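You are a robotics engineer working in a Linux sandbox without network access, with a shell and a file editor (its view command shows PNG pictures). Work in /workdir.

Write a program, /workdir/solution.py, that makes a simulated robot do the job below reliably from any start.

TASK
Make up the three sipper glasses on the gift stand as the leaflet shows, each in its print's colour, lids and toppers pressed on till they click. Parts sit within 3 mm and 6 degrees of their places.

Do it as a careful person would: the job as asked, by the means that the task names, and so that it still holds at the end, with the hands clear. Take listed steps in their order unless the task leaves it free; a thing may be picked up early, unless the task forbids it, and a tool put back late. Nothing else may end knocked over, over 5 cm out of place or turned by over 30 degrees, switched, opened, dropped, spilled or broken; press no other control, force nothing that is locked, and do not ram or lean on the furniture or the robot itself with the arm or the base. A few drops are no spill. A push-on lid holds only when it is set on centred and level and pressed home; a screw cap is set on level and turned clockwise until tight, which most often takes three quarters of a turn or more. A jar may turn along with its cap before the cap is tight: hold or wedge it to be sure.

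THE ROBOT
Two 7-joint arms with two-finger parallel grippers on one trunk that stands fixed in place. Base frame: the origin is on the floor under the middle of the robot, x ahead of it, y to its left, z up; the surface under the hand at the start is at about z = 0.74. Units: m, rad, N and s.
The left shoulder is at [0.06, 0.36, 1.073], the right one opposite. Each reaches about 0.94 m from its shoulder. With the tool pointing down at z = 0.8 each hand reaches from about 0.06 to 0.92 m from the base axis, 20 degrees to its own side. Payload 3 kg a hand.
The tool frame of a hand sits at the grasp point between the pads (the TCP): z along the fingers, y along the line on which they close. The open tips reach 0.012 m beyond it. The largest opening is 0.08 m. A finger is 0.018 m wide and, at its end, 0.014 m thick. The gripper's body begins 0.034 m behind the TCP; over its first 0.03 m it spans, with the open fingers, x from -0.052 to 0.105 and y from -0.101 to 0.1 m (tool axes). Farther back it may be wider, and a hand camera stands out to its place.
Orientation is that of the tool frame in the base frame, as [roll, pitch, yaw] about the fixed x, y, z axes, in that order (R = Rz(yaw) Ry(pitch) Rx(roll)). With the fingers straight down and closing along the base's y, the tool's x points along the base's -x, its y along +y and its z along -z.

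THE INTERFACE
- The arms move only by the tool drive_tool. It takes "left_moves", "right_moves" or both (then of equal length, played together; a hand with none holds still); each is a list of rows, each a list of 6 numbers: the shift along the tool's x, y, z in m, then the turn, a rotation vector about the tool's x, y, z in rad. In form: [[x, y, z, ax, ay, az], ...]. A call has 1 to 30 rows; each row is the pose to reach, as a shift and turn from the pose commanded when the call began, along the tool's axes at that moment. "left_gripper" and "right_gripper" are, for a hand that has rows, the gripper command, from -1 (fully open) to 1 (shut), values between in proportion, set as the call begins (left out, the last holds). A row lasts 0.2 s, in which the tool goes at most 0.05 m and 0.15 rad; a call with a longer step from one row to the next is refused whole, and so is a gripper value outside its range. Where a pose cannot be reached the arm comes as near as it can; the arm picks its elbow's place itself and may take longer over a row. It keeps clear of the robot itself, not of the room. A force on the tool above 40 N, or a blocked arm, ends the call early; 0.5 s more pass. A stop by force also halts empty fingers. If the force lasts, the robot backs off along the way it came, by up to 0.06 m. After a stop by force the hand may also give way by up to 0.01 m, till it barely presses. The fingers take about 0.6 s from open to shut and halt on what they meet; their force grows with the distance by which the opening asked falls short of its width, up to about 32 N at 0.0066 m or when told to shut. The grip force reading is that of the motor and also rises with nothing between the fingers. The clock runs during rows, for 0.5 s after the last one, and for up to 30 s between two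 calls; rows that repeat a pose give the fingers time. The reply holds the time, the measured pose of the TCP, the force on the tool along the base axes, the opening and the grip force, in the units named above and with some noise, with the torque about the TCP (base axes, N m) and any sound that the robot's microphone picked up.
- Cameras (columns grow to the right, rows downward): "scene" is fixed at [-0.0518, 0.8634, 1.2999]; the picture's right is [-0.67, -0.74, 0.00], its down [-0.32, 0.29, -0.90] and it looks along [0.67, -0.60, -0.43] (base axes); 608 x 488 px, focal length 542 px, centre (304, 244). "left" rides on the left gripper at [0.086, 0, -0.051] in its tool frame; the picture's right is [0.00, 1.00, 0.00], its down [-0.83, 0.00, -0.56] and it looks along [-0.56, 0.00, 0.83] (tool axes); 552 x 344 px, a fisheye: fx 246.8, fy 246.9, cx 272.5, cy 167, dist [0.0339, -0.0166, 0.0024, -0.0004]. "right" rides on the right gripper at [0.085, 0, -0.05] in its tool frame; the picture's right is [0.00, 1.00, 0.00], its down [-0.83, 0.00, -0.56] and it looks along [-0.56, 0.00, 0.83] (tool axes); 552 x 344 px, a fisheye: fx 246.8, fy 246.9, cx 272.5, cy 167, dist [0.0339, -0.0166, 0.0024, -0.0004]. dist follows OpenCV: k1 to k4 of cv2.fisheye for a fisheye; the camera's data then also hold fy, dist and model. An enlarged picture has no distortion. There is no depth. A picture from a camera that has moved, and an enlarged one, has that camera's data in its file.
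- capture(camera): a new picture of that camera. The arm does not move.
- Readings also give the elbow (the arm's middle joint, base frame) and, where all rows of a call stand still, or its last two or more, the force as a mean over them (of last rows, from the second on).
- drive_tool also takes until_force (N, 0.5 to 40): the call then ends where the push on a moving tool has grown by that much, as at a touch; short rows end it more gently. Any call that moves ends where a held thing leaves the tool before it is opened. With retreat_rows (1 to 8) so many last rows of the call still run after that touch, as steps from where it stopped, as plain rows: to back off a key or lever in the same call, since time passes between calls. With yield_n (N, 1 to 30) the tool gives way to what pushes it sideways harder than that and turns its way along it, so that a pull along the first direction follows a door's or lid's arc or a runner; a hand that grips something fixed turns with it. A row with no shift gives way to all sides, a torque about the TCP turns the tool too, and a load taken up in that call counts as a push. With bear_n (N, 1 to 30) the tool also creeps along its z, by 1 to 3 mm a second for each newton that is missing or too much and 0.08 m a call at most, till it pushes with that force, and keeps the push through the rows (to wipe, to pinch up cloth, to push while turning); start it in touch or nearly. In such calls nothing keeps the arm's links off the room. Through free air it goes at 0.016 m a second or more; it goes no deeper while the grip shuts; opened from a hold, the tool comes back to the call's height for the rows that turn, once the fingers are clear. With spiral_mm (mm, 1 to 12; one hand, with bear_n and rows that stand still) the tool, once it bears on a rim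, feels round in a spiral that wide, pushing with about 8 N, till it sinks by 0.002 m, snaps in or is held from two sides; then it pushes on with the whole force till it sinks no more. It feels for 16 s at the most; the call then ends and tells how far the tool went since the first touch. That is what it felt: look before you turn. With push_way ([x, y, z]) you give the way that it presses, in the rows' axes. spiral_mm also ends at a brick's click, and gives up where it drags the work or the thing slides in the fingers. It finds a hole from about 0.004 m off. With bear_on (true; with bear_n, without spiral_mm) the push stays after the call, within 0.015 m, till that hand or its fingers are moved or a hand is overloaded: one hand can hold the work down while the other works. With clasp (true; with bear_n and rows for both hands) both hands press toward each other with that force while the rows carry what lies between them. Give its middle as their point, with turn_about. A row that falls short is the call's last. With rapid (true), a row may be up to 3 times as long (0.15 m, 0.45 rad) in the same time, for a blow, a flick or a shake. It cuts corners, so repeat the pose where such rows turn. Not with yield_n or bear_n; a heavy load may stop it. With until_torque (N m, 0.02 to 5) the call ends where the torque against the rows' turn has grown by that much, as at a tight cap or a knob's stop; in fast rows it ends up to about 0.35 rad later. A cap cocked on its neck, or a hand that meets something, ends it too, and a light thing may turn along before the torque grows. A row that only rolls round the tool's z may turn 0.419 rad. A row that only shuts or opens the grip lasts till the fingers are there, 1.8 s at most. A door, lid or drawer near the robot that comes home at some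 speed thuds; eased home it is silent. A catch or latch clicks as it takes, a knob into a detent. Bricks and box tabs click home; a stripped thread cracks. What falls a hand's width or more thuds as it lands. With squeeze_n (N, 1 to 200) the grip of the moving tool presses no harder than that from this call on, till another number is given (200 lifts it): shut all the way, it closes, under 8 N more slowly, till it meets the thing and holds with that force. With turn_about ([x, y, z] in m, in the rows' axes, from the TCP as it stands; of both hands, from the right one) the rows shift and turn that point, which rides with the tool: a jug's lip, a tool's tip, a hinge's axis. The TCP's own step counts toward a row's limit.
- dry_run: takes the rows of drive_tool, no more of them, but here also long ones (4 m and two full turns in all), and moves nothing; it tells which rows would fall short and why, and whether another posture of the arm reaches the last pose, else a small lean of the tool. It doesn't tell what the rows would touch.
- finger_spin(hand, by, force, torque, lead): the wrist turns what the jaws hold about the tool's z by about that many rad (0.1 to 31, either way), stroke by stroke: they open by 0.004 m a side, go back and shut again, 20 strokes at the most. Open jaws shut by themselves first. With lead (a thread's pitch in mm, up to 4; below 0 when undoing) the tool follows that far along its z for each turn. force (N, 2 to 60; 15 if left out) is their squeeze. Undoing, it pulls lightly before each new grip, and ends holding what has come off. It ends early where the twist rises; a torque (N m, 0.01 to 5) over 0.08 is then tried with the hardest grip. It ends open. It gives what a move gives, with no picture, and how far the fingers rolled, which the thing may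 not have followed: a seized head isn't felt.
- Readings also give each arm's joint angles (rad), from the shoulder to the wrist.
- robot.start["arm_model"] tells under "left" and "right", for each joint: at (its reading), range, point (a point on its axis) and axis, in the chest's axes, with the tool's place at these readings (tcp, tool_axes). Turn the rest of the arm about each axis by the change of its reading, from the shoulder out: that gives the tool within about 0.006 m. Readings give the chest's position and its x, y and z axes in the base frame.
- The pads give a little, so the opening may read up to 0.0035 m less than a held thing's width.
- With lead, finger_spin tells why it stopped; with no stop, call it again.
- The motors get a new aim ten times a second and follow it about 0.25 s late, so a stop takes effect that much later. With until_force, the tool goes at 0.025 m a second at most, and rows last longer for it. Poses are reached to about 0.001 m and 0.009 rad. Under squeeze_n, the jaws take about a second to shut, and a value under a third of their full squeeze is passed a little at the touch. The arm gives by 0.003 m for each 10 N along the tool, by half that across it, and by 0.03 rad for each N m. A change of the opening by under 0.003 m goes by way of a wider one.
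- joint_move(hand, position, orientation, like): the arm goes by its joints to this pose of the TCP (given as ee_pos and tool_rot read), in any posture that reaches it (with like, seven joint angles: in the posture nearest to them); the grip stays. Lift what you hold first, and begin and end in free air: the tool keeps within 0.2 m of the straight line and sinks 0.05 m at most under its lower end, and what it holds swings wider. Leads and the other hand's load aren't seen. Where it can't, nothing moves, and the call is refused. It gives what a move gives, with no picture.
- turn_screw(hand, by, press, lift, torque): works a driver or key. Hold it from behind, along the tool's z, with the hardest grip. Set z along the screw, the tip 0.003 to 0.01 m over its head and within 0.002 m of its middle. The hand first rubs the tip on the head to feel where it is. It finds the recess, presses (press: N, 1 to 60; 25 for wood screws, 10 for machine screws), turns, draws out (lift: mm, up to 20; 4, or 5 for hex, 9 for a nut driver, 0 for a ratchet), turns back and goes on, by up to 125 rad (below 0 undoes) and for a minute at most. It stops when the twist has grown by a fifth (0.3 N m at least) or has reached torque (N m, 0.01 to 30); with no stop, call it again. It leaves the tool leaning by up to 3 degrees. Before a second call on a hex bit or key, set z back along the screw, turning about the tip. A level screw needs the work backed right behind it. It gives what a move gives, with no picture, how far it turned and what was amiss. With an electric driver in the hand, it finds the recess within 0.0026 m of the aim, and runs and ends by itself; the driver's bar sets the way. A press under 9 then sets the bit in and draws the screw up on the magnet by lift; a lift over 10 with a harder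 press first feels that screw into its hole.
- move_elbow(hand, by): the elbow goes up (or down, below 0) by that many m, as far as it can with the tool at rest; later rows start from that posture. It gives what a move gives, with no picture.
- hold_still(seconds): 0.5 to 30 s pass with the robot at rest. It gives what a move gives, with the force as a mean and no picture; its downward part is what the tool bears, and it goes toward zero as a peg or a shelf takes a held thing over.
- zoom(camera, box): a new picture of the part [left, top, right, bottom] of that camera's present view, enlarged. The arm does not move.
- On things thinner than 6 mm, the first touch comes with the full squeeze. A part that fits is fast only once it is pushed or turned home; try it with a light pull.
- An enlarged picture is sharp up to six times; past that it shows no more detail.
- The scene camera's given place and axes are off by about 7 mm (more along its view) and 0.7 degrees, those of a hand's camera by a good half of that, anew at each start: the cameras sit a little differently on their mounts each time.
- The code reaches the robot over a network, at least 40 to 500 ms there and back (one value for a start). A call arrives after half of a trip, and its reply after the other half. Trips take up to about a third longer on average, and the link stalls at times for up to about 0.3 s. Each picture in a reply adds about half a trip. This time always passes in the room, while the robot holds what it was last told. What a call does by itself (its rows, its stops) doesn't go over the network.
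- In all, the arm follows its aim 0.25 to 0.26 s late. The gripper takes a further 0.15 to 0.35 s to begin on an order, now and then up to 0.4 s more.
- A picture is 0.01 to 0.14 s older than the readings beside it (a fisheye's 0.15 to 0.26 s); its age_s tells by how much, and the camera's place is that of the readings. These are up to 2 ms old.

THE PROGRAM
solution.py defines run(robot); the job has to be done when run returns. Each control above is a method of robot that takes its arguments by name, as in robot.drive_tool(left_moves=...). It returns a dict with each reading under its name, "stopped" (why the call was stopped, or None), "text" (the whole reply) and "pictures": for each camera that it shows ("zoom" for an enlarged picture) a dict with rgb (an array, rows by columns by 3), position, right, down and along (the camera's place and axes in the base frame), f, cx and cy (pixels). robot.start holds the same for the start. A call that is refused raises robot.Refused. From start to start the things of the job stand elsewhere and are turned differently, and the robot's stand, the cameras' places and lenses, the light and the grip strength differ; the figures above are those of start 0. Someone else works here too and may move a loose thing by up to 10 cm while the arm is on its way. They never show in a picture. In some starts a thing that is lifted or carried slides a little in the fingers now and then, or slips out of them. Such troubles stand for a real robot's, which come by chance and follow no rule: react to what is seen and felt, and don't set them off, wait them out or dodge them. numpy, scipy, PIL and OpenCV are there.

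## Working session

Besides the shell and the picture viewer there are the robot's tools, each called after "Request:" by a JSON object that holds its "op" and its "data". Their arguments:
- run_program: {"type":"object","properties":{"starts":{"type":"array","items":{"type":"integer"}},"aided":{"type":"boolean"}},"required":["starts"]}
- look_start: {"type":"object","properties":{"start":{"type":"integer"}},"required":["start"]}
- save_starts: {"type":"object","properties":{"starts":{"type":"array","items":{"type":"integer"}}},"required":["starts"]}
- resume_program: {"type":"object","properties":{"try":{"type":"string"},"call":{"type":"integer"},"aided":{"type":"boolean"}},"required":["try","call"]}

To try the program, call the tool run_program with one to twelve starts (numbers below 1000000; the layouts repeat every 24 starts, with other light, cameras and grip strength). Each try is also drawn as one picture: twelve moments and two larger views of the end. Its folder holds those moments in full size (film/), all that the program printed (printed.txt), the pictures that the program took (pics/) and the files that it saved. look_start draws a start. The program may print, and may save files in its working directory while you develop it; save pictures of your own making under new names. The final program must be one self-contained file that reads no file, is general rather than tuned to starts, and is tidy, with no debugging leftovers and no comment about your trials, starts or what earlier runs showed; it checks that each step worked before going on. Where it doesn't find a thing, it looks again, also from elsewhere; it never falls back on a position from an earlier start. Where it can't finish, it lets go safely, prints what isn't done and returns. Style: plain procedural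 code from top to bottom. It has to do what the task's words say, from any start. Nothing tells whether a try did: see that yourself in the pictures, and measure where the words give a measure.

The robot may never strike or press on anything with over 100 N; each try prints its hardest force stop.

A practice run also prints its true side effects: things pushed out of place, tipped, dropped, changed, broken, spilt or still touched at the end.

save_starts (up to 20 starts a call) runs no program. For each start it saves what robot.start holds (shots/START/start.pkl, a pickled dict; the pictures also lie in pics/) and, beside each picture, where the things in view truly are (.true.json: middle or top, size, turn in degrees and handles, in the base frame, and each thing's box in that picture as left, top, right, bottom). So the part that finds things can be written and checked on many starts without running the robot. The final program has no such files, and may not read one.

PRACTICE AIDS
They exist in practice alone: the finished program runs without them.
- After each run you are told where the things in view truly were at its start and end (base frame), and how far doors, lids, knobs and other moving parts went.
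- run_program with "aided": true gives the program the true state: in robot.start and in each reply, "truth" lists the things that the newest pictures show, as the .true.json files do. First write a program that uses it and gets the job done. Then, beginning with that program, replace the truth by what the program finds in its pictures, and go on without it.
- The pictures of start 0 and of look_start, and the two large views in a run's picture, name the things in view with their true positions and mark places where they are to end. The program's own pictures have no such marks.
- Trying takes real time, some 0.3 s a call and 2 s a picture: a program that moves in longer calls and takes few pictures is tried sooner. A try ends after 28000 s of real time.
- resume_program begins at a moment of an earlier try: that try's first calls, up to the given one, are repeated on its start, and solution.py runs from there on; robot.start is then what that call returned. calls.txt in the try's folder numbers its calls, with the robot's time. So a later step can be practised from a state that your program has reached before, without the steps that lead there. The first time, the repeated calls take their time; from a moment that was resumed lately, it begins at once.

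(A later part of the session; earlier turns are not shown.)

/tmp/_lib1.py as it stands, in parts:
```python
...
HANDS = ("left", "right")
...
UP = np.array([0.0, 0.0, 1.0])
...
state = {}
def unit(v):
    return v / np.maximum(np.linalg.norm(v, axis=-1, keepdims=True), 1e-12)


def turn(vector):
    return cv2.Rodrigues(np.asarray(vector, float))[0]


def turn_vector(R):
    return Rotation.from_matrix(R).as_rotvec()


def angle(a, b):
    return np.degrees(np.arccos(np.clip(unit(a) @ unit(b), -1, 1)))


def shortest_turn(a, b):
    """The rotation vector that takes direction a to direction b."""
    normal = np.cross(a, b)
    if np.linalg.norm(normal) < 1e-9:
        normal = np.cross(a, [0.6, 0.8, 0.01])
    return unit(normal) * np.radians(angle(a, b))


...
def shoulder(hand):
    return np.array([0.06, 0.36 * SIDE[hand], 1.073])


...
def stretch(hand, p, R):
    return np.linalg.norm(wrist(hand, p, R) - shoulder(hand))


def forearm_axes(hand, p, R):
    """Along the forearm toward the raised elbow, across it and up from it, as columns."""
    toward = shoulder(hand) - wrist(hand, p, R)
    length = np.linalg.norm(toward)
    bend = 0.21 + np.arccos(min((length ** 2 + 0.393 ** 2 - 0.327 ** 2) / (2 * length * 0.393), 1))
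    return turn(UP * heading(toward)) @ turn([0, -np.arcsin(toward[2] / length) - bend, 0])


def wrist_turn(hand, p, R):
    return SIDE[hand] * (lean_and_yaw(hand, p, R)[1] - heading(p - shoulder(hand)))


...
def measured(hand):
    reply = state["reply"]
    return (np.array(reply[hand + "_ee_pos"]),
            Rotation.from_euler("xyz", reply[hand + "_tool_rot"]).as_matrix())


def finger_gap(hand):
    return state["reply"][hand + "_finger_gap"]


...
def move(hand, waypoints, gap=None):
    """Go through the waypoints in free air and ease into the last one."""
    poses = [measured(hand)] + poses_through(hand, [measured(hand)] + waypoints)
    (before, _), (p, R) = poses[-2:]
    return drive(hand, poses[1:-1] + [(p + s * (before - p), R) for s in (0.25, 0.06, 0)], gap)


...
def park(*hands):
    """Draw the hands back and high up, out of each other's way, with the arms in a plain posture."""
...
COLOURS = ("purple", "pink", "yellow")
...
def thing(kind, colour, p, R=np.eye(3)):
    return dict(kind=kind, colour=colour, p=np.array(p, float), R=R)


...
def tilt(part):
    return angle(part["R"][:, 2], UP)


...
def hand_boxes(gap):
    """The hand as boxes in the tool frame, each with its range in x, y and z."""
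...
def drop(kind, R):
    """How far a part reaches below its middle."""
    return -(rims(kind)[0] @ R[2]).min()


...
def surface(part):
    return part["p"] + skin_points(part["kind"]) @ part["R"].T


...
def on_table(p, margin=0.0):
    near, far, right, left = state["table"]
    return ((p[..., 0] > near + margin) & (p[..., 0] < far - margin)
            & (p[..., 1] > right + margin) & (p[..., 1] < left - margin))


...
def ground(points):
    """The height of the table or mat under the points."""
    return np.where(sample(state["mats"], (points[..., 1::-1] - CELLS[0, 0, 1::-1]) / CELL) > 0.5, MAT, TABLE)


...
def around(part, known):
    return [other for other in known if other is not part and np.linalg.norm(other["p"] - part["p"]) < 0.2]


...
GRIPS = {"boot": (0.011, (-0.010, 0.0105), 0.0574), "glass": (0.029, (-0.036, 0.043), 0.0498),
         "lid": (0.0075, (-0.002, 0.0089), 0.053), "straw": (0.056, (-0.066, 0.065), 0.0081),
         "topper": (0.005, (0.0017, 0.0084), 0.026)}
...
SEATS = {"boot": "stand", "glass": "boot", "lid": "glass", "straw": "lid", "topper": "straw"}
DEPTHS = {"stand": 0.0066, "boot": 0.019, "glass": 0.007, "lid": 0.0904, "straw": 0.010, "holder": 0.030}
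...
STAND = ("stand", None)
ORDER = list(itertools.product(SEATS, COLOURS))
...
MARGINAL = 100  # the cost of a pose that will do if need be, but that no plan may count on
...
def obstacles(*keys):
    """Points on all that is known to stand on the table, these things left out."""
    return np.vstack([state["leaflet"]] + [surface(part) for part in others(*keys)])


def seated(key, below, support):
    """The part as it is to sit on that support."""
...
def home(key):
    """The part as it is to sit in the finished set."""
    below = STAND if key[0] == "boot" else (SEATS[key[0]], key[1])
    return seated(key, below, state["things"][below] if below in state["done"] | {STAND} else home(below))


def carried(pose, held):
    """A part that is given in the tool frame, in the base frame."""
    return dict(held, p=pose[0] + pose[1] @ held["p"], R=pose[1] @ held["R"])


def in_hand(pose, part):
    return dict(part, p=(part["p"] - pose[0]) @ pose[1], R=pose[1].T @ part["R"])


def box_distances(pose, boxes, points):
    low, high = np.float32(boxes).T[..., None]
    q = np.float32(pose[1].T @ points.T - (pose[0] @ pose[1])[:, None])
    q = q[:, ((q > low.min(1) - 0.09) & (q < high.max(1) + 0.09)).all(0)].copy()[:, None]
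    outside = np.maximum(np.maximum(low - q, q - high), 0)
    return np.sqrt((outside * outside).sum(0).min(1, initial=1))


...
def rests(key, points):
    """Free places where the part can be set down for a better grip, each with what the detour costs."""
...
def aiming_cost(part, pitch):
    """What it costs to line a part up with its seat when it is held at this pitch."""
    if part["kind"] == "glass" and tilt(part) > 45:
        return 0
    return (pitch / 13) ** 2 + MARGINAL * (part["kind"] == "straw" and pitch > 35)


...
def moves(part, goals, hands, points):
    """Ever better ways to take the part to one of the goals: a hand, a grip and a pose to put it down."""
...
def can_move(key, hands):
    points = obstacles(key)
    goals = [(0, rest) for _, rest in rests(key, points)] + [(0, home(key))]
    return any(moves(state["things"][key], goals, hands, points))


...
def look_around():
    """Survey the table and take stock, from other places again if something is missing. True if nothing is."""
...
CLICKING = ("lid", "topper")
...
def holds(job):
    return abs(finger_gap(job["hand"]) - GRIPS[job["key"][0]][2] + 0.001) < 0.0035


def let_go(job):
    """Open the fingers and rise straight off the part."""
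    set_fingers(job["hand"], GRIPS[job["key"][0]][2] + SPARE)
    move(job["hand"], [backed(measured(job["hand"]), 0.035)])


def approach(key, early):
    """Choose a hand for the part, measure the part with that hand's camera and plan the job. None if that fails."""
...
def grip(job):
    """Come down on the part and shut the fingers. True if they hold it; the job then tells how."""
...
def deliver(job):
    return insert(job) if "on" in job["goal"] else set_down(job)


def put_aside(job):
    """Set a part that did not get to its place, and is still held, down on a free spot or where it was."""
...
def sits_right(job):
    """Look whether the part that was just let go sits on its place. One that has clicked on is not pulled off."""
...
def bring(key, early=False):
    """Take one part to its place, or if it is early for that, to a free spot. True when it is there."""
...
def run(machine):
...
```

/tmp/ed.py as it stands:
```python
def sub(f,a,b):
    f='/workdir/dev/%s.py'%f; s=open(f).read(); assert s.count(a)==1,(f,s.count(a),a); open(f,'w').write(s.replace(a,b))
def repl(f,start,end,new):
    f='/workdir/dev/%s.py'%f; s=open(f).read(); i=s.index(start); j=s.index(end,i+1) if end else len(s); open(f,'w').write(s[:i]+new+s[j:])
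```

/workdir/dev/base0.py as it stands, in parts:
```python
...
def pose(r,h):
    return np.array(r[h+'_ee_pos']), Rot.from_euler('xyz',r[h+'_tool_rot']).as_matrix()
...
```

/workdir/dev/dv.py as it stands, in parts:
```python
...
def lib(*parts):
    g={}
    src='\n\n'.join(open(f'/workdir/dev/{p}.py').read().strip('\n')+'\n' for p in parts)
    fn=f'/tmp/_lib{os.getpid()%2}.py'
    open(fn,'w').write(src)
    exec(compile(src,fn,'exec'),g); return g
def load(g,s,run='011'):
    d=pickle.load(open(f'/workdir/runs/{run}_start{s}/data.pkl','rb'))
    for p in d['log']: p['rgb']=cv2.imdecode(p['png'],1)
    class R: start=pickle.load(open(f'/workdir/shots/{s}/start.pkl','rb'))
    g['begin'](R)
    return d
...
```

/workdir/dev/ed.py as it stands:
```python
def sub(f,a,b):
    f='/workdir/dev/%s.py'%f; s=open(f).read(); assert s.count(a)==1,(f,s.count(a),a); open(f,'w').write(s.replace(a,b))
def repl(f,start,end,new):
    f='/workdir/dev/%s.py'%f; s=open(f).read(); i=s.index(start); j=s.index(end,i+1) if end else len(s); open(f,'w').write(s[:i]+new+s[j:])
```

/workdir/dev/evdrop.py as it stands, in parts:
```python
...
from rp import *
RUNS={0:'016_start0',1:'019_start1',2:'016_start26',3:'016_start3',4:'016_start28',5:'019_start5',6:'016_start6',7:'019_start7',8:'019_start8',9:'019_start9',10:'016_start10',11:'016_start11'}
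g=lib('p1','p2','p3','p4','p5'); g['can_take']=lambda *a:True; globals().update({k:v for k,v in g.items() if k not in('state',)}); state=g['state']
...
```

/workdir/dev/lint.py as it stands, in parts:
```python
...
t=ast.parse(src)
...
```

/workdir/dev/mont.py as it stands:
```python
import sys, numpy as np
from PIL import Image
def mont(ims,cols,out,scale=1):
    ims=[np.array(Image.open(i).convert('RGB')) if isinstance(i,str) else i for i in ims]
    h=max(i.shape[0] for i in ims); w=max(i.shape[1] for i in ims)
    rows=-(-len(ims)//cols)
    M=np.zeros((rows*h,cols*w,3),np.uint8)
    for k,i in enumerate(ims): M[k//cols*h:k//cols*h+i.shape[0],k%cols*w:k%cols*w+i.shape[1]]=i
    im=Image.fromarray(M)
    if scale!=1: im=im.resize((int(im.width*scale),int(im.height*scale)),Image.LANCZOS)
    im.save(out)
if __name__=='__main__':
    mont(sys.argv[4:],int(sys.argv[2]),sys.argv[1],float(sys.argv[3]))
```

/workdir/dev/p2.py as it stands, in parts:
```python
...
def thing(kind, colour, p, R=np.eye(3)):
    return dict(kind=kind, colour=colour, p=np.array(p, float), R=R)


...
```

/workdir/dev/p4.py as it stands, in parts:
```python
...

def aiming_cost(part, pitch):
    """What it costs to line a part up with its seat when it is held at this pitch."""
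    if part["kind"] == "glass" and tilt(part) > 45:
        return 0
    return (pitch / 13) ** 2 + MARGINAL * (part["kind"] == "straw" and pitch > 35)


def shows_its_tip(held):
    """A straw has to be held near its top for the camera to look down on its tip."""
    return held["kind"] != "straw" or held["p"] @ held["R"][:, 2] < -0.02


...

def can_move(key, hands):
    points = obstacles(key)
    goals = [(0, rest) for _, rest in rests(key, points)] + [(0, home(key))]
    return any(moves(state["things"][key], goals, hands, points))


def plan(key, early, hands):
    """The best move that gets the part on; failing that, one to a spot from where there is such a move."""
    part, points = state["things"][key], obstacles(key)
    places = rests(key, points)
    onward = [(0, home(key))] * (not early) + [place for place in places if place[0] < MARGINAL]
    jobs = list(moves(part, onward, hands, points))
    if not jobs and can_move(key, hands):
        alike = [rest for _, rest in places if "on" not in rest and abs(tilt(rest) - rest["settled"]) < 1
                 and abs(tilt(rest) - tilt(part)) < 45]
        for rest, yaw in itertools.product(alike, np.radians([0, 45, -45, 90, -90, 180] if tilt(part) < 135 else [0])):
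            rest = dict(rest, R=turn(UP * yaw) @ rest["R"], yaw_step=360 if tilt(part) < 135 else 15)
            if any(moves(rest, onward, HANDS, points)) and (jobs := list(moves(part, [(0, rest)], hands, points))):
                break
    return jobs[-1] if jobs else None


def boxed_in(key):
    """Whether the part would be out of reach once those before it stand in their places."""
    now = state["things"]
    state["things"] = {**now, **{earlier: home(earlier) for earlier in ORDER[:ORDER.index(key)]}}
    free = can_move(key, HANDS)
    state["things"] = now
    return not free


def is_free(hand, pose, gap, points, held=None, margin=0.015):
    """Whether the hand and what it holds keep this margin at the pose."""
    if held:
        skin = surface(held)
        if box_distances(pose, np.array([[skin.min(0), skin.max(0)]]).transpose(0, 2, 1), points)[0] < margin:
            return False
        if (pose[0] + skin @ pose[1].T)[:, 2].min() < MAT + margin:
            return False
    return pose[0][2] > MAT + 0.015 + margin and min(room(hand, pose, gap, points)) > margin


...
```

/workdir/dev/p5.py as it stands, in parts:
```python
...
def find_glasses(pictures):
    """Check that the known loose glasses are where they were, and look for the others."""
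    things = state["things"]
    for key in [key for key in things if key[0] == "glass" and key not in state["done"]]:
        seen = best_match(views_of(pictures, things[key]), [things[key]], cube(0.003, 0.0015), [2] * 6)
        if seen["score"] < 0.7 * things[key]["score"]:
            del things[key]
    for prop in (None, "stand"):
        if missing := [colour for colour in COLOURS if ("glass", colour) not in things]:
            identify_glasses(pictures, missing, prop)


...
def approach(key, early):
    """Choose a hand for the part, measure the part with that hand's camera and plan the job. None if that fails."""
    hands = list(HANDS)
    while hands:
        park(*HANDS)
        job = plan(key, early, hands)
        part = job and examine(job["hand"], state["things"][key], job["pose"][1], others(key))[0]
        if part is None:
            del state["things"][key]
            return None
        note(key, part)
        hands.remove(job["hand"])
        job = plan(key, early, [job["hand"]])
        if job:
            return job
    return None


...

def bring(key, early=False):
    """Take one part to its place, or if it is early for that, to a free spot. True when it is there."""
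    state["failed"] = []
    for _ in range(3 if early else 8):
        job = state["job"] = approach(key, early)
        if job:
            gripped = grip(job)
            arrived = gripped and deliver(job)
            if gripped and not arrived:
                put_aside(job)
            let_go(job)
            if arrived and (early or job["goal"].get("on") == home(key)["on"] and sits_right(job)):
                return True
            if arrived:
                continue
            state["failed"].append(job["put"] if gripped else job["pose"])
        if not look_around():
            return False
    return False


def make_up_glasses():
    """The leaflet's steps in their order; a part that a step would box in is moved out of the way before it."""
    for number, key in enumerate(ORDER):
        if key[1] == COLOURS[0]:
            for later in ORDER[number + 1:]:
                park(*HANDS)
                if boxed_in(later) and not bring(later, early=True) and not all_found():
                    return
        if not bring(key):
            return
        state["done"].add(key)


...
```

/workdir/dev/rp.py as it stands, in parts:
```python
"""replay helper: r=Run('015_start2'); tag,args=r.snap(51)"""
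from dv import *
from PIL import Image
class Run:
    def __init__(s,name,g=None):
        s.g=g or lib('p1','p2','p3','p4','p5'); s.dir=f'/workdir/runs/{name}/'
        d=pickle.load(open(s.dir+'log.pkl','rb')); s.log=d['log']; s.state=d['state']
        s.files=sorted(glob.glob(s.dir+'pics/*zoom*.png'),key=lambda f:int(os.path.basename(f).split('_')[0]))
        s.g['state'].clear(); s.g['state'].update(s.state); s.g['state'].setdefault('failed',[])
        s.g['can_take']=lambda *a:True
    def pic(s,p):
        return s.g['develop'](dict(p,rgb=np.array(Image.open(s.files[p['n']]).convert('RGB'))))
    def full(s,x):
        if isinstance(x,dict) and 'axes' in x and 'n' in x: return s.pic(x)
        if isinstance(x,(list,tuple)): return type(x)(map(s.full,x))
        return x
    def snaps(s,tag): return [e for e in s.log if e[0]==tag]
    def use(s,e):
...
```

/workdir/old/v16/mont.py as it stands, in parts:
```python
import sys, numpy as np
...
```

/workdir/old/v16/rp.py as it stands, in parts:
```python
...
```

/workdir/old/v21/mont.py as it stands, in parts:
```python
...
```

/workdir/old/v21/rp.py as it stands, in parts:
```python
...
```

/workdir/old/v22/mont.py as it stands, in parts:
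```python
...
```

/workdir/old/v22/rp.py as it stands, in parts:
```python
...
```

View /tmp/m.png

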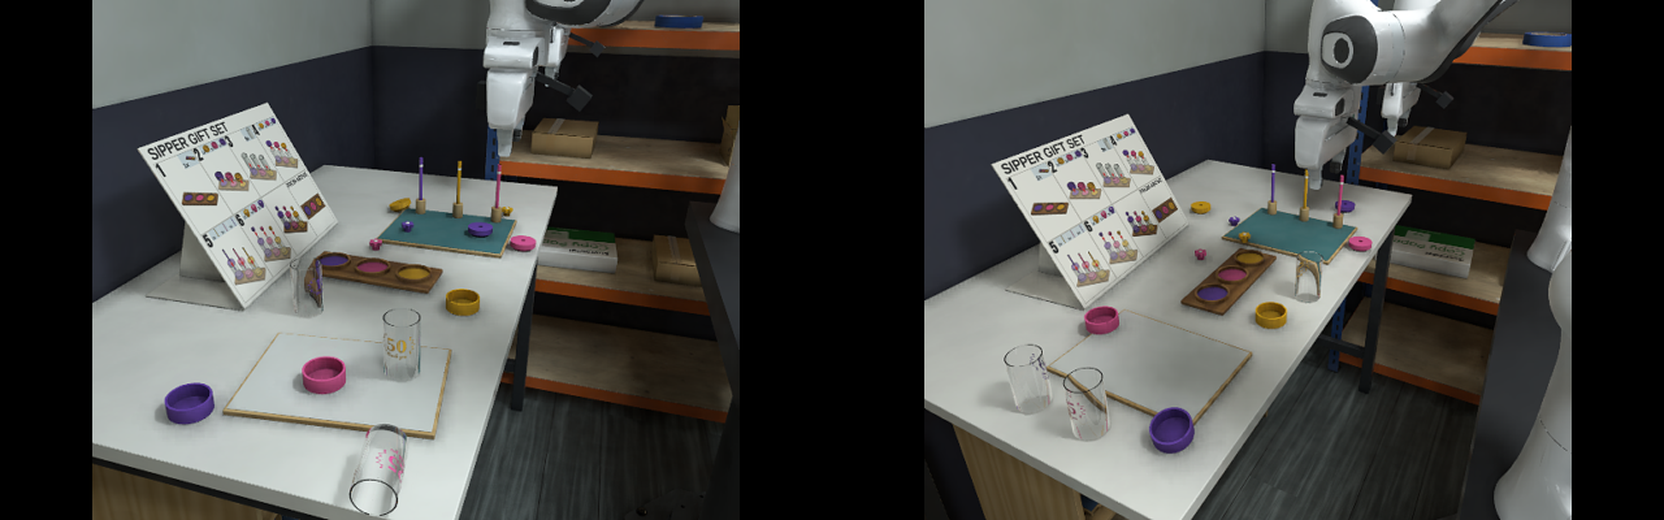

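```bash
cd /workdir; for s in 14 19; do grep -a -A22 -m1 "PICK ('glass', 'pink')" runs/023_start$s/log.txt | sed -E "s/[(),']//g; s/ +/ /g" | cut -c1-150; done; python3 dev/mont.py /tmp/m.png 2 0.75 runs/023_start19/d03[2-4]*.jpg runs/023_start14/d02[4-6]*.jpg
```

```text
 614 393 PICK glass pink 
 628 398 !! no view
 639 411 examine left pin glass sc56 tilt90.1 at [0.539 0.537 0.764] moved 0.9 d024
 665 432 picked glass pink left 65/10 > 28/9 rest90 gap 0.0492 off [-0.1 0. 0.3] held [28.5 0. 5.4]
 680 439 grip pin glass sc66 tilt88.0 at [0.669 0.01 0.793] shift [ 0.4 -0.4 2.1] turn 2.0 d025
 686 442 grip pin glass sc67 tilt89.8 at [0.67 0.011 0.782] shift [-0. -0. 0.] turn 0.1 d026
 690 446 ! set down glass pink True tilt 90 [ 0.6 0.2 -1.4]
 693 449 PICK glass pink 
 791 480 examine left pin glass sc78 tilt89.8 at [0.67 0.009 0.765] moved 0.9 d027
 818 500 picked glass pink left -156/-35 > 66/59 boot pink gap 0.0492 off [ 0.5 -0.1 0.2] held [-13. 0. 15.5]
 828 500 !! put aside glass pink holds True
 870 511 !! grip pin glass sc83 tilt1.0 at [0.569 0.511 0.81 ] shift [-1.6 -0.5 3.6] turn 1.2 d028
 892 516 grip pin glass sc84 tilt0.3 at [0.57 0.51 0.798] shift [-0.6 -0.4 -0.1] turn 0.1 d029
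 902 519 ! set down glass pink True tilt 0 [0.7 0.3 0.2]
1031 559 !! Traceback most recent call last:
 File "solution.py" line 1869 in _
 try: g_Robmachine
 ~^^^^^^^^^^^^^^^
 File "solution.py" line 1703 in run
 make_up_glasses
 ~~~~~~~~~~~~~~~^^
 File "solution.py" line 1693 in make_up_glasses
 if not bringkey:
 687 499 PICK glass pink 
 737 505 !! no view
 753 531 examine left pin glass sc53 tilt90.4 at [0.58 0.581 0.765] moved 0.3 d029
 970 575 picked glass pink left 57/0 > 36/0 rest90 gap 0.0497 off [1. 0.3 0.5] held [29.4 0. 0.5]
 992 580 grip pin glass sc48 tilt91.3 at [0.77 0.451 0.804] shift [-0.3 -0.9 0.7] turn 1.2 d030
1005 584 grip pin glass sc50 tilt89.5 at [0.77 0.45 0.79] shift [-0.1 0.4 -0.2] turn 0.1 d031
1014 588 ! set down glass pink True tilt 90 [-0.4 0.4 -1.3]
1018 591 PICK glass pink 
1086 620 examine left pin glass sc59 tilt90.3 at [0.767 0.452 0.775] moved 2.7 d032
1136 647 picked glass pink left -149/-35 > -86/59 boot pink gap 0.0487 off [-1.1 0.3 -0.4] held [-11.8 0. 15.4]
1161 654 grip pin glass sc79 tilt0.9 at [0.691 0.116 0.854] shift [ 0.3 -0.2 -0.2] turn 0.6 d033
1161 654 !! support None shift d034
1161 654 !! put aside glass pink holds True
1183 659 grip pin glass sc81 tilt0.2 at [0.77 0.45 0.822] shift [ 0. -0.3 -0. ] turn 0.1 d035
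1197 663 grip pin glass sc82 tilt0.3 at [0.77 0.45 0.808] shift [ 0.1 -0.3 0.1] turn 0.1 d036
1207 667 ! set down glass pink True tilt 0 [-1.1 -0. 0.2]
1323 713 !! Traceback most recent call last:
 File "solution.py" line 1869 in _
 try: g_Robmachine
 ~^^^^^^^^^^^^^^^
 File "solution.py" line 1703 in run
 make_up_glasses
 ~~~~~~~~~~~~~~~^^
```

View /tmp/m.png

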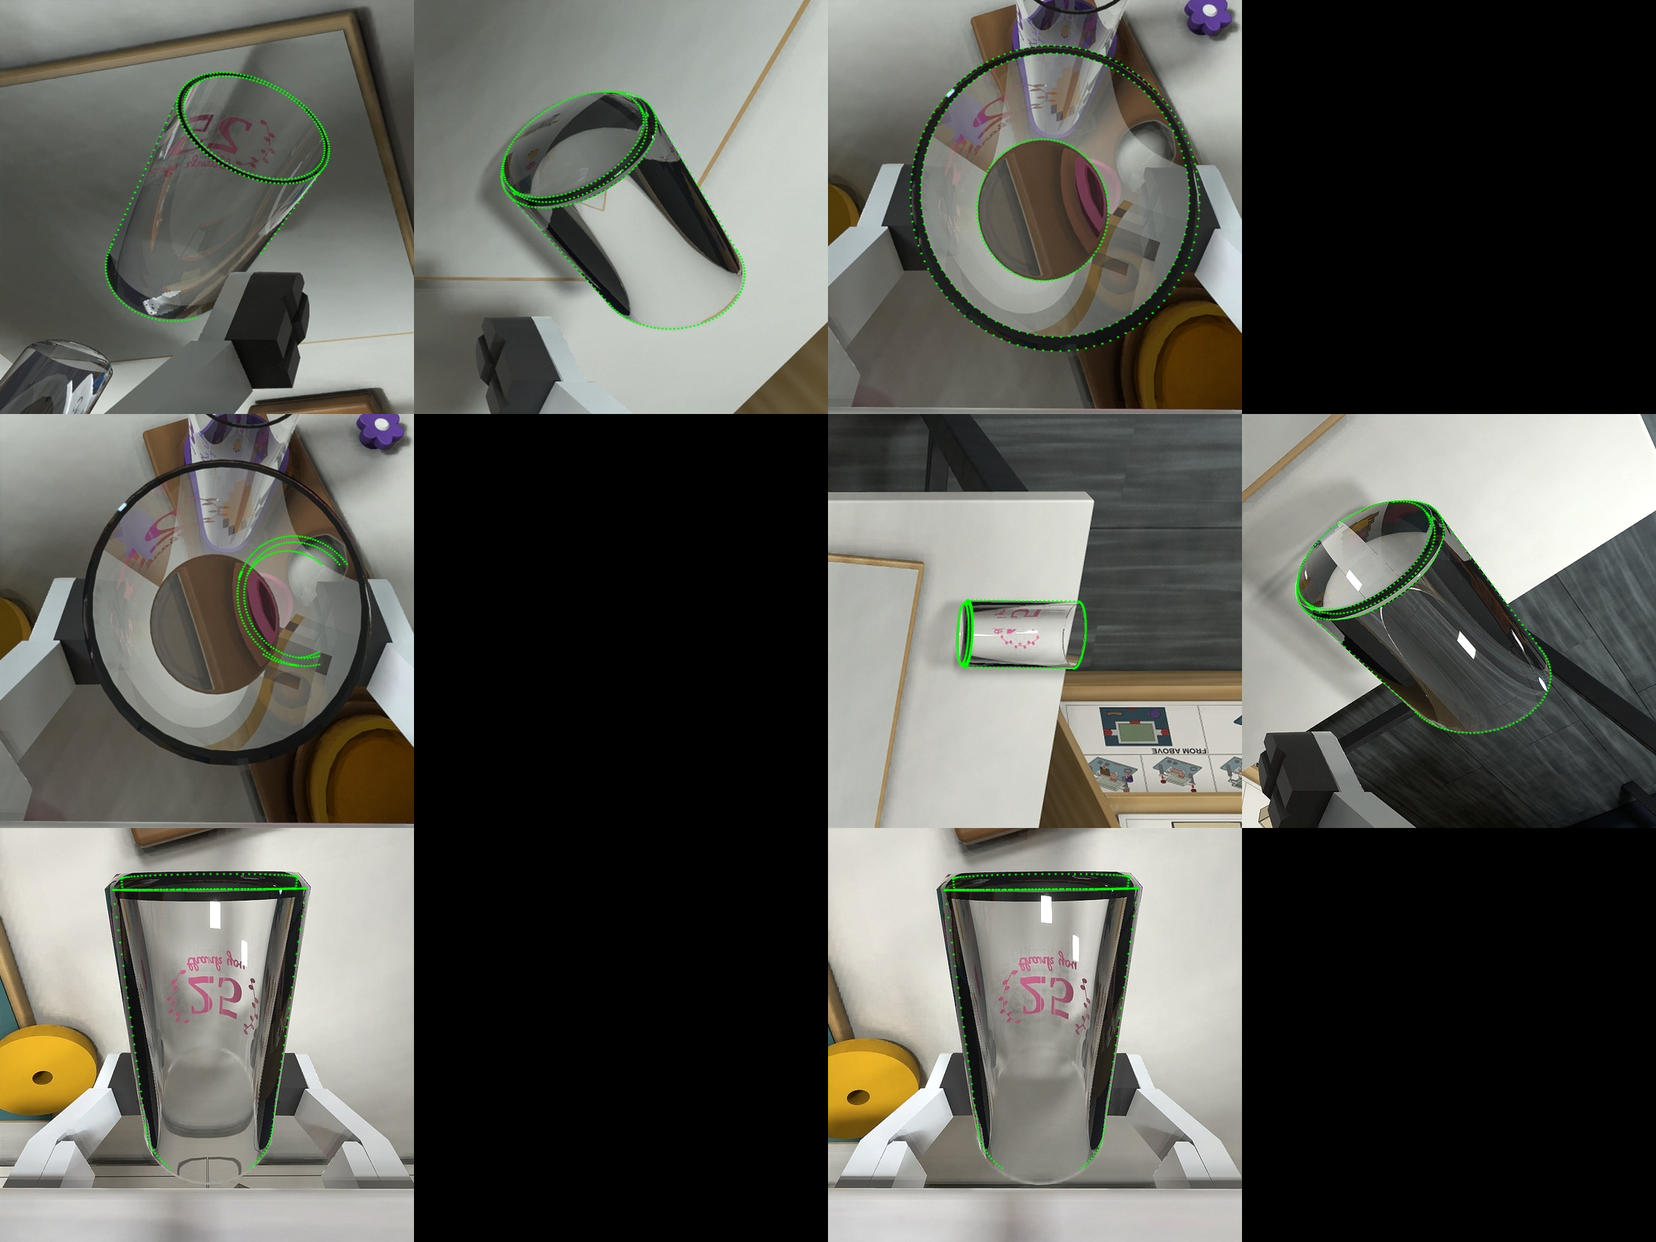

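```bash
cd /workdir; cp -r dev old/v23; cat > /tmp/e.py <<'E'
from ed import *
sub('p2','p=np.array(p, float), R=R)','p=np.array(p, float), R=R, score=0.0)')
sub('p5','if seen["score"] < 0.7 * things[key]["score"]:','if seen["score"] < 0.7 * max(things[key]["score"], 0.6):')
repl('p4','def aiming_cost','def shows_its_tip','''def aiming_cost(part, pitch):
    """What it costs to line a part up with its seat when it is held at this pitch; a long one may hide the seat."""
    hidden = MARGINAL * (part["kind"] in ("glass", "straw") and pitch > 35)
    return hidden if part["kind"] == "glass" and tilt(part) > 45 else hidden + (pitch / 13) ** 2


''')
repl('p4','def can_move','def is_free','''def can_move(key, hands):
    points = obstacles(key)
    goals = [(0, rest) for _, rest in rests(key, points)] + [(0, home(key))]
    return any(moves(state["things"][key], goals, hands, points))


def plan(key, early, hands):
    """The best move that gets the part on; failing that, one to a spot from where there is such a move."""
    part, points = state["things"][key], obstacles(key)
    places = rests(key, points)
    onward = [(0, home(key))] + [place for place in places if place[0] < MARGINAL]
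    jobs = list(moves(part, onward[early:], hands, points))
    if not jobs and can_move(key, hands):
        alike = [rest for _, rest in places if "on" not in rest and abs(tilt(rest) - rest["settled"]) < 1
                 and (abs(tilt(rest) - tilt(part)) < 45 or key[0] == "straw")]
        for rest, yaw in itertools.product(alike, np.radians([0, 45, -45, 90, -90, 180] if tilt(part) < 135 else [0])):
            rest = dict(rest, R=turn(UP * yaw) @ rest["R"], yaw_step=360 if tilt(part) < 135 else 15)
            if any(moves(rest, onward, HANDS, points)) and (jobs := list(moves(part, [(0, rest)], hands, points))):
                break
    return jobs[-1] if jobs else None


def could_move(key, done=(), gone=()):
    """Whether the part could be moved with some of the others in their places and some out of the way."""
    now = state["things"]
    state["things"] = {name: home(name) if name in done else part for name, part in now.items() if name not in gone}
    free = can_move(key, HANDS)
    state["things"] = now
    return free


def boxed_in(key):
    """Whether the part would be out of reach once those before it stand in their places."""
    number = ORDER.index(key)
    return not could_move(key, done=ORDER[:number], gone=ORDER[number + 1:])


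def in_the_way(key):
    """The loose part that has to be moved before this one can be, or None."""
    things = state["things"]
    loose = [None] + sorted(set(ORDER) - state["done"] - {key},
                            key=lambda other: np.linalg.norm(things[other]["p"] - things[key]["p"]))
    return next((other for count, other in enumerate(loose) if could_move(key, gone=loose[:count + 1])), None)


''')
sub('p5','''    hands = list(HANDS)
    while hands:
        park(*HANDS)
        job = plan(key, early, hands)
''','''    hands = list(HANDS)
    while hands:
        park(*HANDS)
        job = plan(key, early, hands)
''')
repl('p5','def bring(','def make_up_glasses','''def bring(key, early=False):
    """Take one part to its place, or if it is early for that, to a free spot. True when it is there."""
    state["failed"] = []
    for _ in range(4 if early else 9):
        park(*HANDS)
        blocker = in_the_way(key)
        job = state["job"] = approach(blocker or key, early or bool(blocker))
        if job:
            gripped = grip(job)
            arrived = gripped and deliver(job)
            if gripped and not arrived:
                put_aside(job)
            let_go(job)
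            if arrived and not blocker and (early or job["goal"].get("on") == home(key)["on"] and sits_right(job)):
                return True
            if arrived:
                continue
            state["failed"].append(job["put"] if gripped else job["pose"])
        if not look_around():
            return False
    return False


''')
E
./py /tmp/e.py; python3 dev/lint.py; cat dev/dv.py | head -40; python3 - <<'E'
import pickle
d=pickle.load(open('/workdir/shots/0/start.pkl','rb')); print(list(d.keys())); print({k:list(v.keys()) for k,v in d['pictures'].items()}['left'])
import json; print([ (t['name'],t.get('centre')) for t in json.load(open(__import__('glob').glob('/workdir/shots/0/pics/*scene*.true.json')[0]))] if 0 else '')
E
```

```text
unused {'run'}
unused local park {None}
unused local find_stand {'row'}
long [] lines 1714
import sys,pickle,glob,time,importlib,os
import numpy as np,cv2
sys.path.insert(0,'/workdir/dev')
from mont import mont
np.set_printoptions(precision=4,suppress=True,linewidth=160)
def lib(*parts):
    g={}
    src='\n\n'.join(open(f'/workdir/dev/{p}.py').read().strip('\n')+'\n' for p in parts)
    fn=f'/tmp/_lib{os.getpid()%2}.py'
    open(fn,'w').write(src)
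    exec(compile(src,fn,'exec'),g); return g
def load(g,s,run='011'):
    d=pickle.load(open(f'/workdir/runs/{run}_start{s}/data.pkl','rb'))
    for p in d['log']: p['rgb']=cv2.imdecode(p['png'],1)
    class R: start=pickle.load(open(f'/workdir/shots/{s}/start.pkl','rb'))
    g['begin'](R)
    return d
KIND={'glass boot':'boot','sipper lid':'lid','straw topper':'topper','straw':'straw','sipper glass':'glass','gift stand':'stand'}
def kind(t):
    for k,v in KIND.items():
        if t['name'].endswith(k): return v
def colour(t):
    c=t['name'].split()[0]
    return c if c in('purple','pink','yellow') else None
def draw(g,pic,items,gain=1.3,others=(),size=6):
    im=np.clip(pic['rgb']*gain,0,255).astype(np.uint8).copy()
    for part in items:
        for u in g['outline'](pic,part,others)[1]: cv2.circle(im,(int(u[0]*8),int(u[1]*8)),size,(0,255,0),-1,cv2.LINE_AA,3)
    return im
def label(im,s,y=20):
    cv2.putText(im,s,(5,y),0,0.7,(255,0,0),2); return im
STARTS=[0,1,2,5,7,8,9,10]
['stopped', 'text', 'clock', 'left_ee_pos', 'left_tool_rot', 'left_ft_force', 'left_torque', 'left_finger_gap', 'left_gripper_force', 'left_joint angles', 'left_elbow', 'right_ee_pos', 'right_tool_rot', 'right_ft_force', 'right_torque', 'right_finger_gap', 'right_gripper_force', 'right_joint angles', 'right_elbow', 'chest position', 'chest axes', 'pictures', 'arm_model']
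['position', 'right', 'down', 'along', 'f', 'cx', 'cy', 'fy', 'dist', 'model', 'age_s', 'rgb']
```

```bash
cd /workdir; cat > dev/sim.py <<'E'
"""kinematic mock with stubbed vision: ./py dev/sim.py SEED0 N [scatter=0/1] [faults=0..] [layout] [v]"""
from rp import *
import traceback
RUNS={0:'016_start0',1:'019_start1',2:'016_start26',3:'016_start3',4:'016_start28',5:'019_start5',6:'016_start6',7:'019_start7',8:'019_start8',9:'019_start9',10:'016_start10',11:'016_start11',**{k:'023_start%d'%k for k in range(12,20)}}
RUNS.update({k:d.split('/')[1] for k in range(20,24) for d in sorted(glob.glob('runs/*_start%d/log.pkl'%k))[:1]})
g=lib('p1','p2','p3','p4','p5'); globals().update({k:v for k,v in g.items() if k not in('state',)}); state=g['state']
START=pickle.load(open('/workdir/shots/0/start.pkl','rb'))
def load(s):
    f='/tmp/lay%d.pkl'%s
    if not os.path.exists(f):
        d=pickle.load(open(f'/workdir/runs/{RUNS[s]}/log.pkl','rb')); st=pickle.loads([e for e in d['log'] if e[0]=='pick'][0][2])[1]
        pickle.dump((st['things'],st['table'],d['state']['leaflet'],d['state']['mats']),open(f,'wb'))
    return pickle.load(open(f,'rb'))
class Refused(Exception): pass
def say(*a):
    W.out.append(' '.join(map(str,a)))
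    if V: print(*a,flush=True)
def nm(k): return k[0]+(k[1] or '')[:2]
def settle(key,p,R):
    lean=tilt(dict(R=R)); opts={'straw':[90],'glass':[0,90,180],'topper':[0,72,180],'lid':[0,90,180],'boot':[0,90,180]}[key[0]]
    lean2=min(opts,key=lambda o:abs(o-lean)+(12*(o in(72,90)) if key[0] in('lid','boot','topper') else 0)-(15*(o==72)*(lean>80)))
    R=turn(unit(shortest_turn(UP,R[:,2]))*np.radians(lean2-lean))@R
    t=thing(*key,p,R); t['p'][2]=ground(t['p'])+drop(key[0],R); return t
def scatter(key,around,spread,leans,gap=.004,box=None):
    pts=np.vstack([state['leaflet']]+[surface(v) for k,v in W.T.items() if k!=key]); tree=KDTree(pts[:,:2])
    for i in range(3000):
        p=np.r_[around[:2]+rng.normal(0,1,2)*spread*(1+i/100),0] if box is None else np.r_[rng.uniform(*box),0]
        R=turn(UP*rng.uniform(0,6.3))@turn([0,np.radians(rng.choice(leans)),0])@turn(UP*rng.uniform(0,6.3))
        t=thing(*key,p,R); t['p'][2]=ground(surface(t)).max()+drop(key[0],R)
        side=.36*(1 if key[0] in('boot','glass') else -1)
        if box is not None and not(np.hypot(p[0]-.06,p[1]-side)<.88 and p[0]<state['leaflet'][:,0].min()+.07): continue
        if tree.query(surface(t)[:,:2])[0].min()>gap and on_table(t['p'],.035): return t
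    raise RuntimeError('no place')
def seat_for(key,part):
    for name,sup in W.T.items():
        if name[0]==SEATS[key[0]] or name[0]=='holder' and key[0]=='straw':
            s=seated(key,name,sup)
            if np.linalg.norm((s['p']-part['p'])[:2])<.012 and tilt(part)<10: return s
class Mock:
    Refused=Refused
    def __init__(s): s.start=START; s.pose={h:(np.array(START[h+'_ee_pos']),Rotation.from_euler('xyz',START[h+'_tool_rot']).as_matrix()) for h in HANDS}; s.gap=dict.fromkeys(HANDS,.08); s.held=dict.fromkeys(HANDS); s.slip=None
    def reply(s,stopped=None,heard=''):
        r=dict(stopped=stopped,heard=heard)
        for h in HANDS:
            p,R=s.pose[h]; r.update({h+'_ee_pos':p,h+'_tool_rot':Rotation.from_matrix(R).as_euler('xyz'),h+'_finger_gap':s.gap[h],h+'_elbow':shoulder(h)+[0,0,.3]})
        return r
    def dry_run(s,**k): W.dry+=1; return ''
    def move_elbow(s,**k): return s.reply()
    def joint_move(s,hand,position,orientation,like): s.pose[hand]=(np.array(position),Rotation.from_euler('xyz',orientation).as_matrix()); return s.reply()
    def drive_tool(s,until_force=None,**k):
        h='left' if 'left_moves' in k else 'right'; rows=np.array(k[h+'_moves']); p0,R0=s.pose[h]; W.calls+=1
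        if not 1<=len(rows)<=30: raise Refused('rows')
        prev=np.zeros(6)
        for r in rows:
            if np.linalg.norm(r[:3]-prev[:3])>.05 or np.linalg.norm(turn_vector(turn(prev[3:]).T@turn(r[3:])))>.15: raise Refused('step %s'%(r-prev))
            prev=r
        if h+'_gripper' in k:
            want=(1-k[h+'_gripper'])*.04
            if s.held[h] and want>s.gap[h]+.002:
                key=s.held[h][0]; t=W.T[key]; seat=seat_for(key,t); low=t['p'][2]-drop(key[0],t['R'])-ground(t['p'])
                if seat and abs(seat['p'][2]-t['p'][2])<.004: W.T[key]=dict(thing(*key,seat['p'],seat['R']),on=seat['on'])
                else:
                    W.T[key]=settle(key,t['p'],t['R'])
                    if low>.008: say('!dropped',nm(key),round(low,3))
                s.held[h]=None
            if not s.held[h]:
                if want<.001<s.gap[h]:
                    for key in ORDER:
                        q=(surface(W.T[key])-p0)@R0; m=(abs(q[:,0])<.012)&(abs(q[:,2]-.003)<.012)&(abs(q[:,1])<s.gap[h]/2+.001)
                        if m.sum()>1 and np.ptp(q[m,1])>.6*GRIPS[key[0]][2]:
                            t=in_hand(s.pose[h],W.T[key]); t.pop('on',0); t['p'][1]=0; t['p']+=rng.normal(0,.0007,3)*[1,0,1]; t['R']=turn([0,rng.normal(0,.012),0])@turn(shortest_turn(t['R'][:,2],t['R'][:,2]*[1,0,1]))@t['R']
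                            s.held[h]=(key,t); want=GRIPS[key[0]][2]-.001; s.slip=rng.integers(6,19) if rng.random()<FAULTS*.05 else None
                s.gap[h]=want
        for r in rows:
            P=(p0+R0@r[:3],R0@turn(r[3:])); step=np.linalg.norm(P[0]-s.pose[h][0])+.1*np.linalg.norm(turn_vector(P[1].T@s.pose[h][1])); s.pose[h]=P
            if stretch(h,*P)>.722: W.warn('!far',nm(W.key),h,round(stretch(h,*P),3))
            mine=s.held[h] and s.held[h][0]
            if step>.003:
                for key,t in W.T.items():
                    if key!=mine and key[0]!='stand' and np.linalg.norm(t['p']-P[0])<.3:
                        d=box_distances(P,hand_boxes(s.gap[h]),surface(t))
                        if d.min()<.0002:
                            if until_force and key==W.moved: return s.reply('force')
                            W.warn('!hit',nm(key),'box',d.argmin(),'while',nm(W.key))
                        if mine and not until_force and np.linalg.norm(t['p']-W.T[mine]['p'])<.13 and not(key[0] in('holder',SEATS[mine[0]]) and np.linalg.norm((t['p']-W.T[mine]['p'])[:2])<.006) and KDTree(surface(t)).query(surface(carried(P,s.held[h][1])),distance_upper_bound=.002)[0].min()<.002: W.warn('!touch',nm(key),'with',nm(mine))
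                if h=='right':
                    F=forearm_axes(h,*P)
                    if P[1][:,2]@F[:,2]>.3: W.warn('!outward',nm(W.key),round(P[1][:,2]@F[:,2],2))
            if mine:
                t=W.T[mine]=carried(P,s.held[h][1])
                if until_force:
                    seat=seat_for(mine,t)
                    if seat:
                        mouth=seat['p'][2]+DEPTHS[seat['on'][0]]
                        if t['p'][2]<mouth<t['p'][2]+.0036 and rng.random()<.06+.08*FAULTS: return s.reply('force')
                        if t['p'][2]<seat['p'][2]+.001: return s.reply('force','snap'*(mine[0] in CLICKING))
                    elif t['p'][2]-drop(mine[0],t['R'])<ground(t['p'])+.001: return s.reply('force')
                elif s.slip is not None and step>.01:
                    s.slip-=1
                    if s.slip<0:
                        s.slip=None
                        if rng.random()<.4:
                            s.held[h][1]['R']=turn([0,rng.normal(0,.15),0])@s.held[h][1]['R']; s.held[h][1]['p']+=rng.normal(0,.002,3)*[1,0,1]; say('slide',nm(mine))
                        else:
                            W.T[mine]=t=scatter(mine,t['p'],.03,{'straw':[90],'glass':[0,0,90,90,90],'topper':[0,0,180,72,162,18],'lid':[0,0,180],'boot':[0,0,0,180,90]}[mine[0]])
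                            s.held[h]=None; s.gap[h]=0; say('slip',nm(mine),t['p'].round(2)[:2],int(tilt(t))); return s.reply('left the tool')
        return s.reply()
def true(part):
    c=[t for k,t in W.T.items() if k[0]==part['kind'] and (k[0] in('glass','holder','stand') or k[1]==part['colour'])]
    t=min(c,key=lambda t:np.linalg.norm(t['p']-part['p'])); return t
def seen(part,reach):
    t=true(part)
    if np.linalg.norm(t['p']-part['p'])>reach or rng.random()<.004*FAULTS: return dict(part,score=.1)
    return dict(part,p=t['p']+rng.normal(0,.0002,3),R=t['R'],score=.7)
def noisy(t,colour): return dict(thing(t['kind'],colour,t['p']+rng.normal(0,.001,3),turn(rng.normal(0,.01,3))@t['R']),score=.6)
def find_(pics,kind,colour,known,prop=None):
    return [noisy(t,colour) for k,t in W.T.items() if k[0]==kind and colour in(None,k[1]) and not any(o['kind']==kind and np.linalg.norm(o['p']-t['p'])<.02 for o in known) and rng.random()>.01*FAULTS and (len(pics)>2 or np.linalg.norm((t['p']-pics[-1]['pose'][0])[:2])<.07)]
def zoom_(hand,*a): W.pics+=1; return dict(hand=hand,pose=measured(hand),gap=finger_gap(hand))
g.update(zoom=zoom_,zoom_on=zoom_,develop=lambda p:p,measure_mounts=lambda:False,find_table=lambda p:W.table,find_leaflet=lambda p:W.leaflet,find_mats=lambda *a:W.mats,
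  find_stand=lambda p:dict(W.T[STAND]),find=find_,views_of=lambda p,q:p,blanked=lambda p,m:p,cover=lambda *a:0,
  best_match=lambda pics,gs,sh,*a,**k:seen(gs[0],np.linalg.norm(sh,axis=1).max()+.004),track=lambda pics,part,gs,sh,*a:seen(part,np.linalg.norm(sh,axis=1).max()+.02),
  either_way_up=lambda pics,part,*a:seen(part,.012),fit=lambda pics,part,*a,**k:seen(part,.003),print_marks=lambda v,gl:np.array([200.*(c==true(gl)['colour']) for c in COLOURS]),print=lambda *a:W.printed.append(a))
def wrap(name):
    def d(f): o=g[name]; g[name]=lambda *a,**k:f(o,*a,**k)
    return d
def desc(h,P): return '%s%d/%d'%(h[0],np.degrees(wrist_turn(h,*P)),angle(P[1][:,2],-UP)*np.sign(P[1][2,0]))
@wrap('approach')
def _(o,key,early):
    W.key=key; t0=time.process_time()
    if rng.random()<.03*FAULTS and key[0]!='straw' and 'on' not in W.T[key]:
        t=W.T[key]; W.T[key]=t=scatter(key,t['p'],.045,[90*round(tilt(t)/90)],.01); say('moved',nm(key),t['p'].round(2)[:2]); W.moved=key
    job=o(key,early); fin=job and job['goal'].get('on')==home(key)['on']; t=W.T[key]
    if not fin or tilt(t)>45 or V: say(nm(key)+'*'*early,'t%d'%tilt(t),(desc(job['hand'],job['pose'])+'>'+desc(job['hand'],job['put'])[1:]+('' if fin else ' R%d%s'%(tilt(job['goal']),'h'*('on' in job['goal'])))) if job else 'NONE%s'%t['p'][:2].round(2),'%ds'%(time.process_time()-t0) if time.process_time()-t0>8 else '')
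    W.none=W.none+1 if not job and np.linalg.norm(t['p']-W.lastp)<.001 else 0; W.lastp=t['p']
    if W.none>1 and not early: raise StopIteration
    return job
@wrap('put_aside')
def _(o,job):
    if holds(job): say('!aside',nm(job['key']))
    o(job)
@wrap('grip')
def _(o,job):
    r=o(job)
    if not r: say('!nogrip',nm(job['key']))
    return r
@wrap('survey')
def _(o,shift): W.surveys+=1; return o(shift)
a=sys.argv[1:]+[None]*6; SCAT=int(a[2] or 0); FAULTS=float(a[3] or 0); V=a[5]
if __name__=='__main__':
  good=0
  for seed in range(int(a[0]),int(a[0])+int(a[1])):
    rng=np.random.default_rng(seed); lay=int(a[4]) if a[4] not in(None,'-') else sorted(RUNS)[seed%len(RUNS)]
    class W: out=[]; printed=[]; calls=pics=dry=surveys=none=0; key=('',''); lastp=np.zeros(3); moved=None; warned=set()
    def warn(*x):
        if x[:2] not in W.warned: W.warned.add(x[:2]); say(*x)
    W.warn=warn
    T,W.table,W.leaflet,W.mats=load(lay); W.T={k:thing(v['kind'],v['colour'],v['p'],v['R']) for k,v in T.items()}
    state.update(table=W.table,leaflet=W.leaflet,mats=W.mats,things=W.T)
    if SCAT:
        loose=[k for k in ORDER if k[0]!='straw']; near,far,right,left=W.table
        for k in loose: del W.T[k]
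        for k in loose:
            box=([near+.03,right+.55],[near+.48,left-.035]) if k[0] in('boot','glass') else ([near+.03,right+.16],[near+.48,right+.72])
            W.T[k]=scatter(k,None,0,{'glass':[0]*7+[90],'topper':[0]*20+[72,180]}.get(k[0],[0]),.015,box)
    t0=time.process_time(); err=''
    try: run(Mock())
    except StopIteration: pass
    except Exception: err=traceback.format_exc()[-600:]
    ok=len(state['done'])==15 and all('on' in W.T[k] and W.T[k]['on'][0]==SEATS[k[0]] for k in ORDER); good+=ok
    bad=not ok or any('!' in o for o in W.out)
    if bad or not(SCAT or FAULTS): print('ok  ' if ok else 'FAIL',seed,'L%d'%lay,'%ds'%(time.process_time()-t0),'sv%d'%W.surveys,'|'.join(o.strip() for o in W.out if not ok or not(SCAT or FAULTS) or o[0]=='!' or o.startswith('slide'))[-420:],[p for p in W.printed if 'refused' in p[0]] or '',err,flush=True)
  print('good',good,'of',a[1])
E
(./py dev/sim.py 0 10 > /tmp/a.txt 2>&1 &  ./py dev/sim.py 10 10 > /tmp/b.txt 2>&1; wait); cat /tmp/a.txt /tmp/b.txt
```

```text
ok   0 L0 13s sv1 topperpi t70 l47/-23>-9/29 R19  
ok   1 L1 12s sv1 topperpu* t1 l-6/-21>6/-19 R0|topperpi t2 r-12/-18>-17/-19 R0  
ok   2 L2 11s sv1   
ok   3 L3 14s sv1 lidye t0 r-22/0>-13/0 R0|strawye t0 r-16/0>-14/0 R0h|topperpi t1 r-72/1>-22/0 R0  
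ok   4 L4 12s sv1   
ok   5 L5 17s sv1 glasspu t90 l-4/22>44/9 R90|glasspu t90 l40/41>-126/-50|topperye t88 r-156/-21>-41/50 R19  
ok   6 L6 14s sv1 lidpu t0 l17/30>29/29 R0  
ok   7 L7 13s sv1 glassye t89 l-70/43>76/-50|topperpi t3 r-10/-19>7/-19 R0|topperye t0 r-3/0>-22/0 R0  
ok   8 L8 13s sv1 topperye* t0 l-158/20>-70/19 R0|bootpu t1 l-196/38>24/40 R0  
ok   9 L9 20s sv1 glasspu t90 l59/10>36/0 R90|glasspu t90 l36/30>-125/-59|glassye t90 l68/0>35/0 R90|glassye t89 r37/35>-107/-59  
good 10 of 10
ok   10 L10 15s sv1 topperpu t179 l-67/39>82/-29 R110|topperpu t72 l-98/-21>83/30 R19  
ok   11 L11 13s sv1   
FAIL 12 L12 27s sv10 glasspi t90 l69/0>29/0 R90|glasspi t90 l29/50>0/-40|strawpu* t0 r-18/0>-13/0 R90|!aside strawpu|lidye t18 NONE[ 0.84 -0.19]|strawpu* t0 r-15/0>86/0 R90|!aside strawpu|strawpu* t0 r-15/0>86/0 R90|!aside strawpu|lidye t18 NONE[ 0.84 -0.19]|strawpu* t0 r-15/0>86/0 R90|!aside strawpu|lidye t18 NONE[ 0.84 -0.19]|strawpu* t0 r-15/0>86/0 R90|!aside strawpu|strawpu* t0 r-15/0>86/0 R90|!aside strawpu  
ok   13 L13 13s sv1 glasspi t90 r-115/40>-93/-49  
ok   14 L14 15s sv1 glasspi t90 l-113/0>-151/0 R90|glasspi t90 l23/35>-127/-59  
FAIL 15 L15 38s sv10 strawpu* t0 r-17/0>-69/0 R90|!aside strawpu|strawpu* t0 r-12/0>-49/0 R90|!aside strawpu|strawpu* t0 r-12/0>-49/0 R90|!aside strawpu|strawpu* t0 r-12/0>-49/0 R90|!aside strawpu|strawpu* t0 r-12/0>-49/0 R90|!aside strawpu|strawpu* t0 r-12/0>-49/0 R90|!aside strawpu|strawpu* t0 r-12/0>-49/0 R90|!aside strawpu|strawpu* t0 r-12/0>-49/0 R90|!aside strawpu|strawpu* t0 r-12/0>-49/0 R90|!aside strawpu  
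ok   16 L16 12s sv1   
ok   17 L17 14s sv1 glasspu t90 l-94/-30>-69/59 R0|!hit glasspu box 6 while glasspu|lidpu t0 r-19/0>-22/0 R0  
ok   18 L18 12s sv1   
ok   19 L19 18s sv1 bootpu t163 l8/-7>51/54 R105|bootpu t89 l-127/19>-97/-29 R39|glasspi t90 l56/0>36/0 R90|glasspi t90 l31/35>63/-59|lidpu t0 r-61/0>13/0 R0  
good 8 of 10
```

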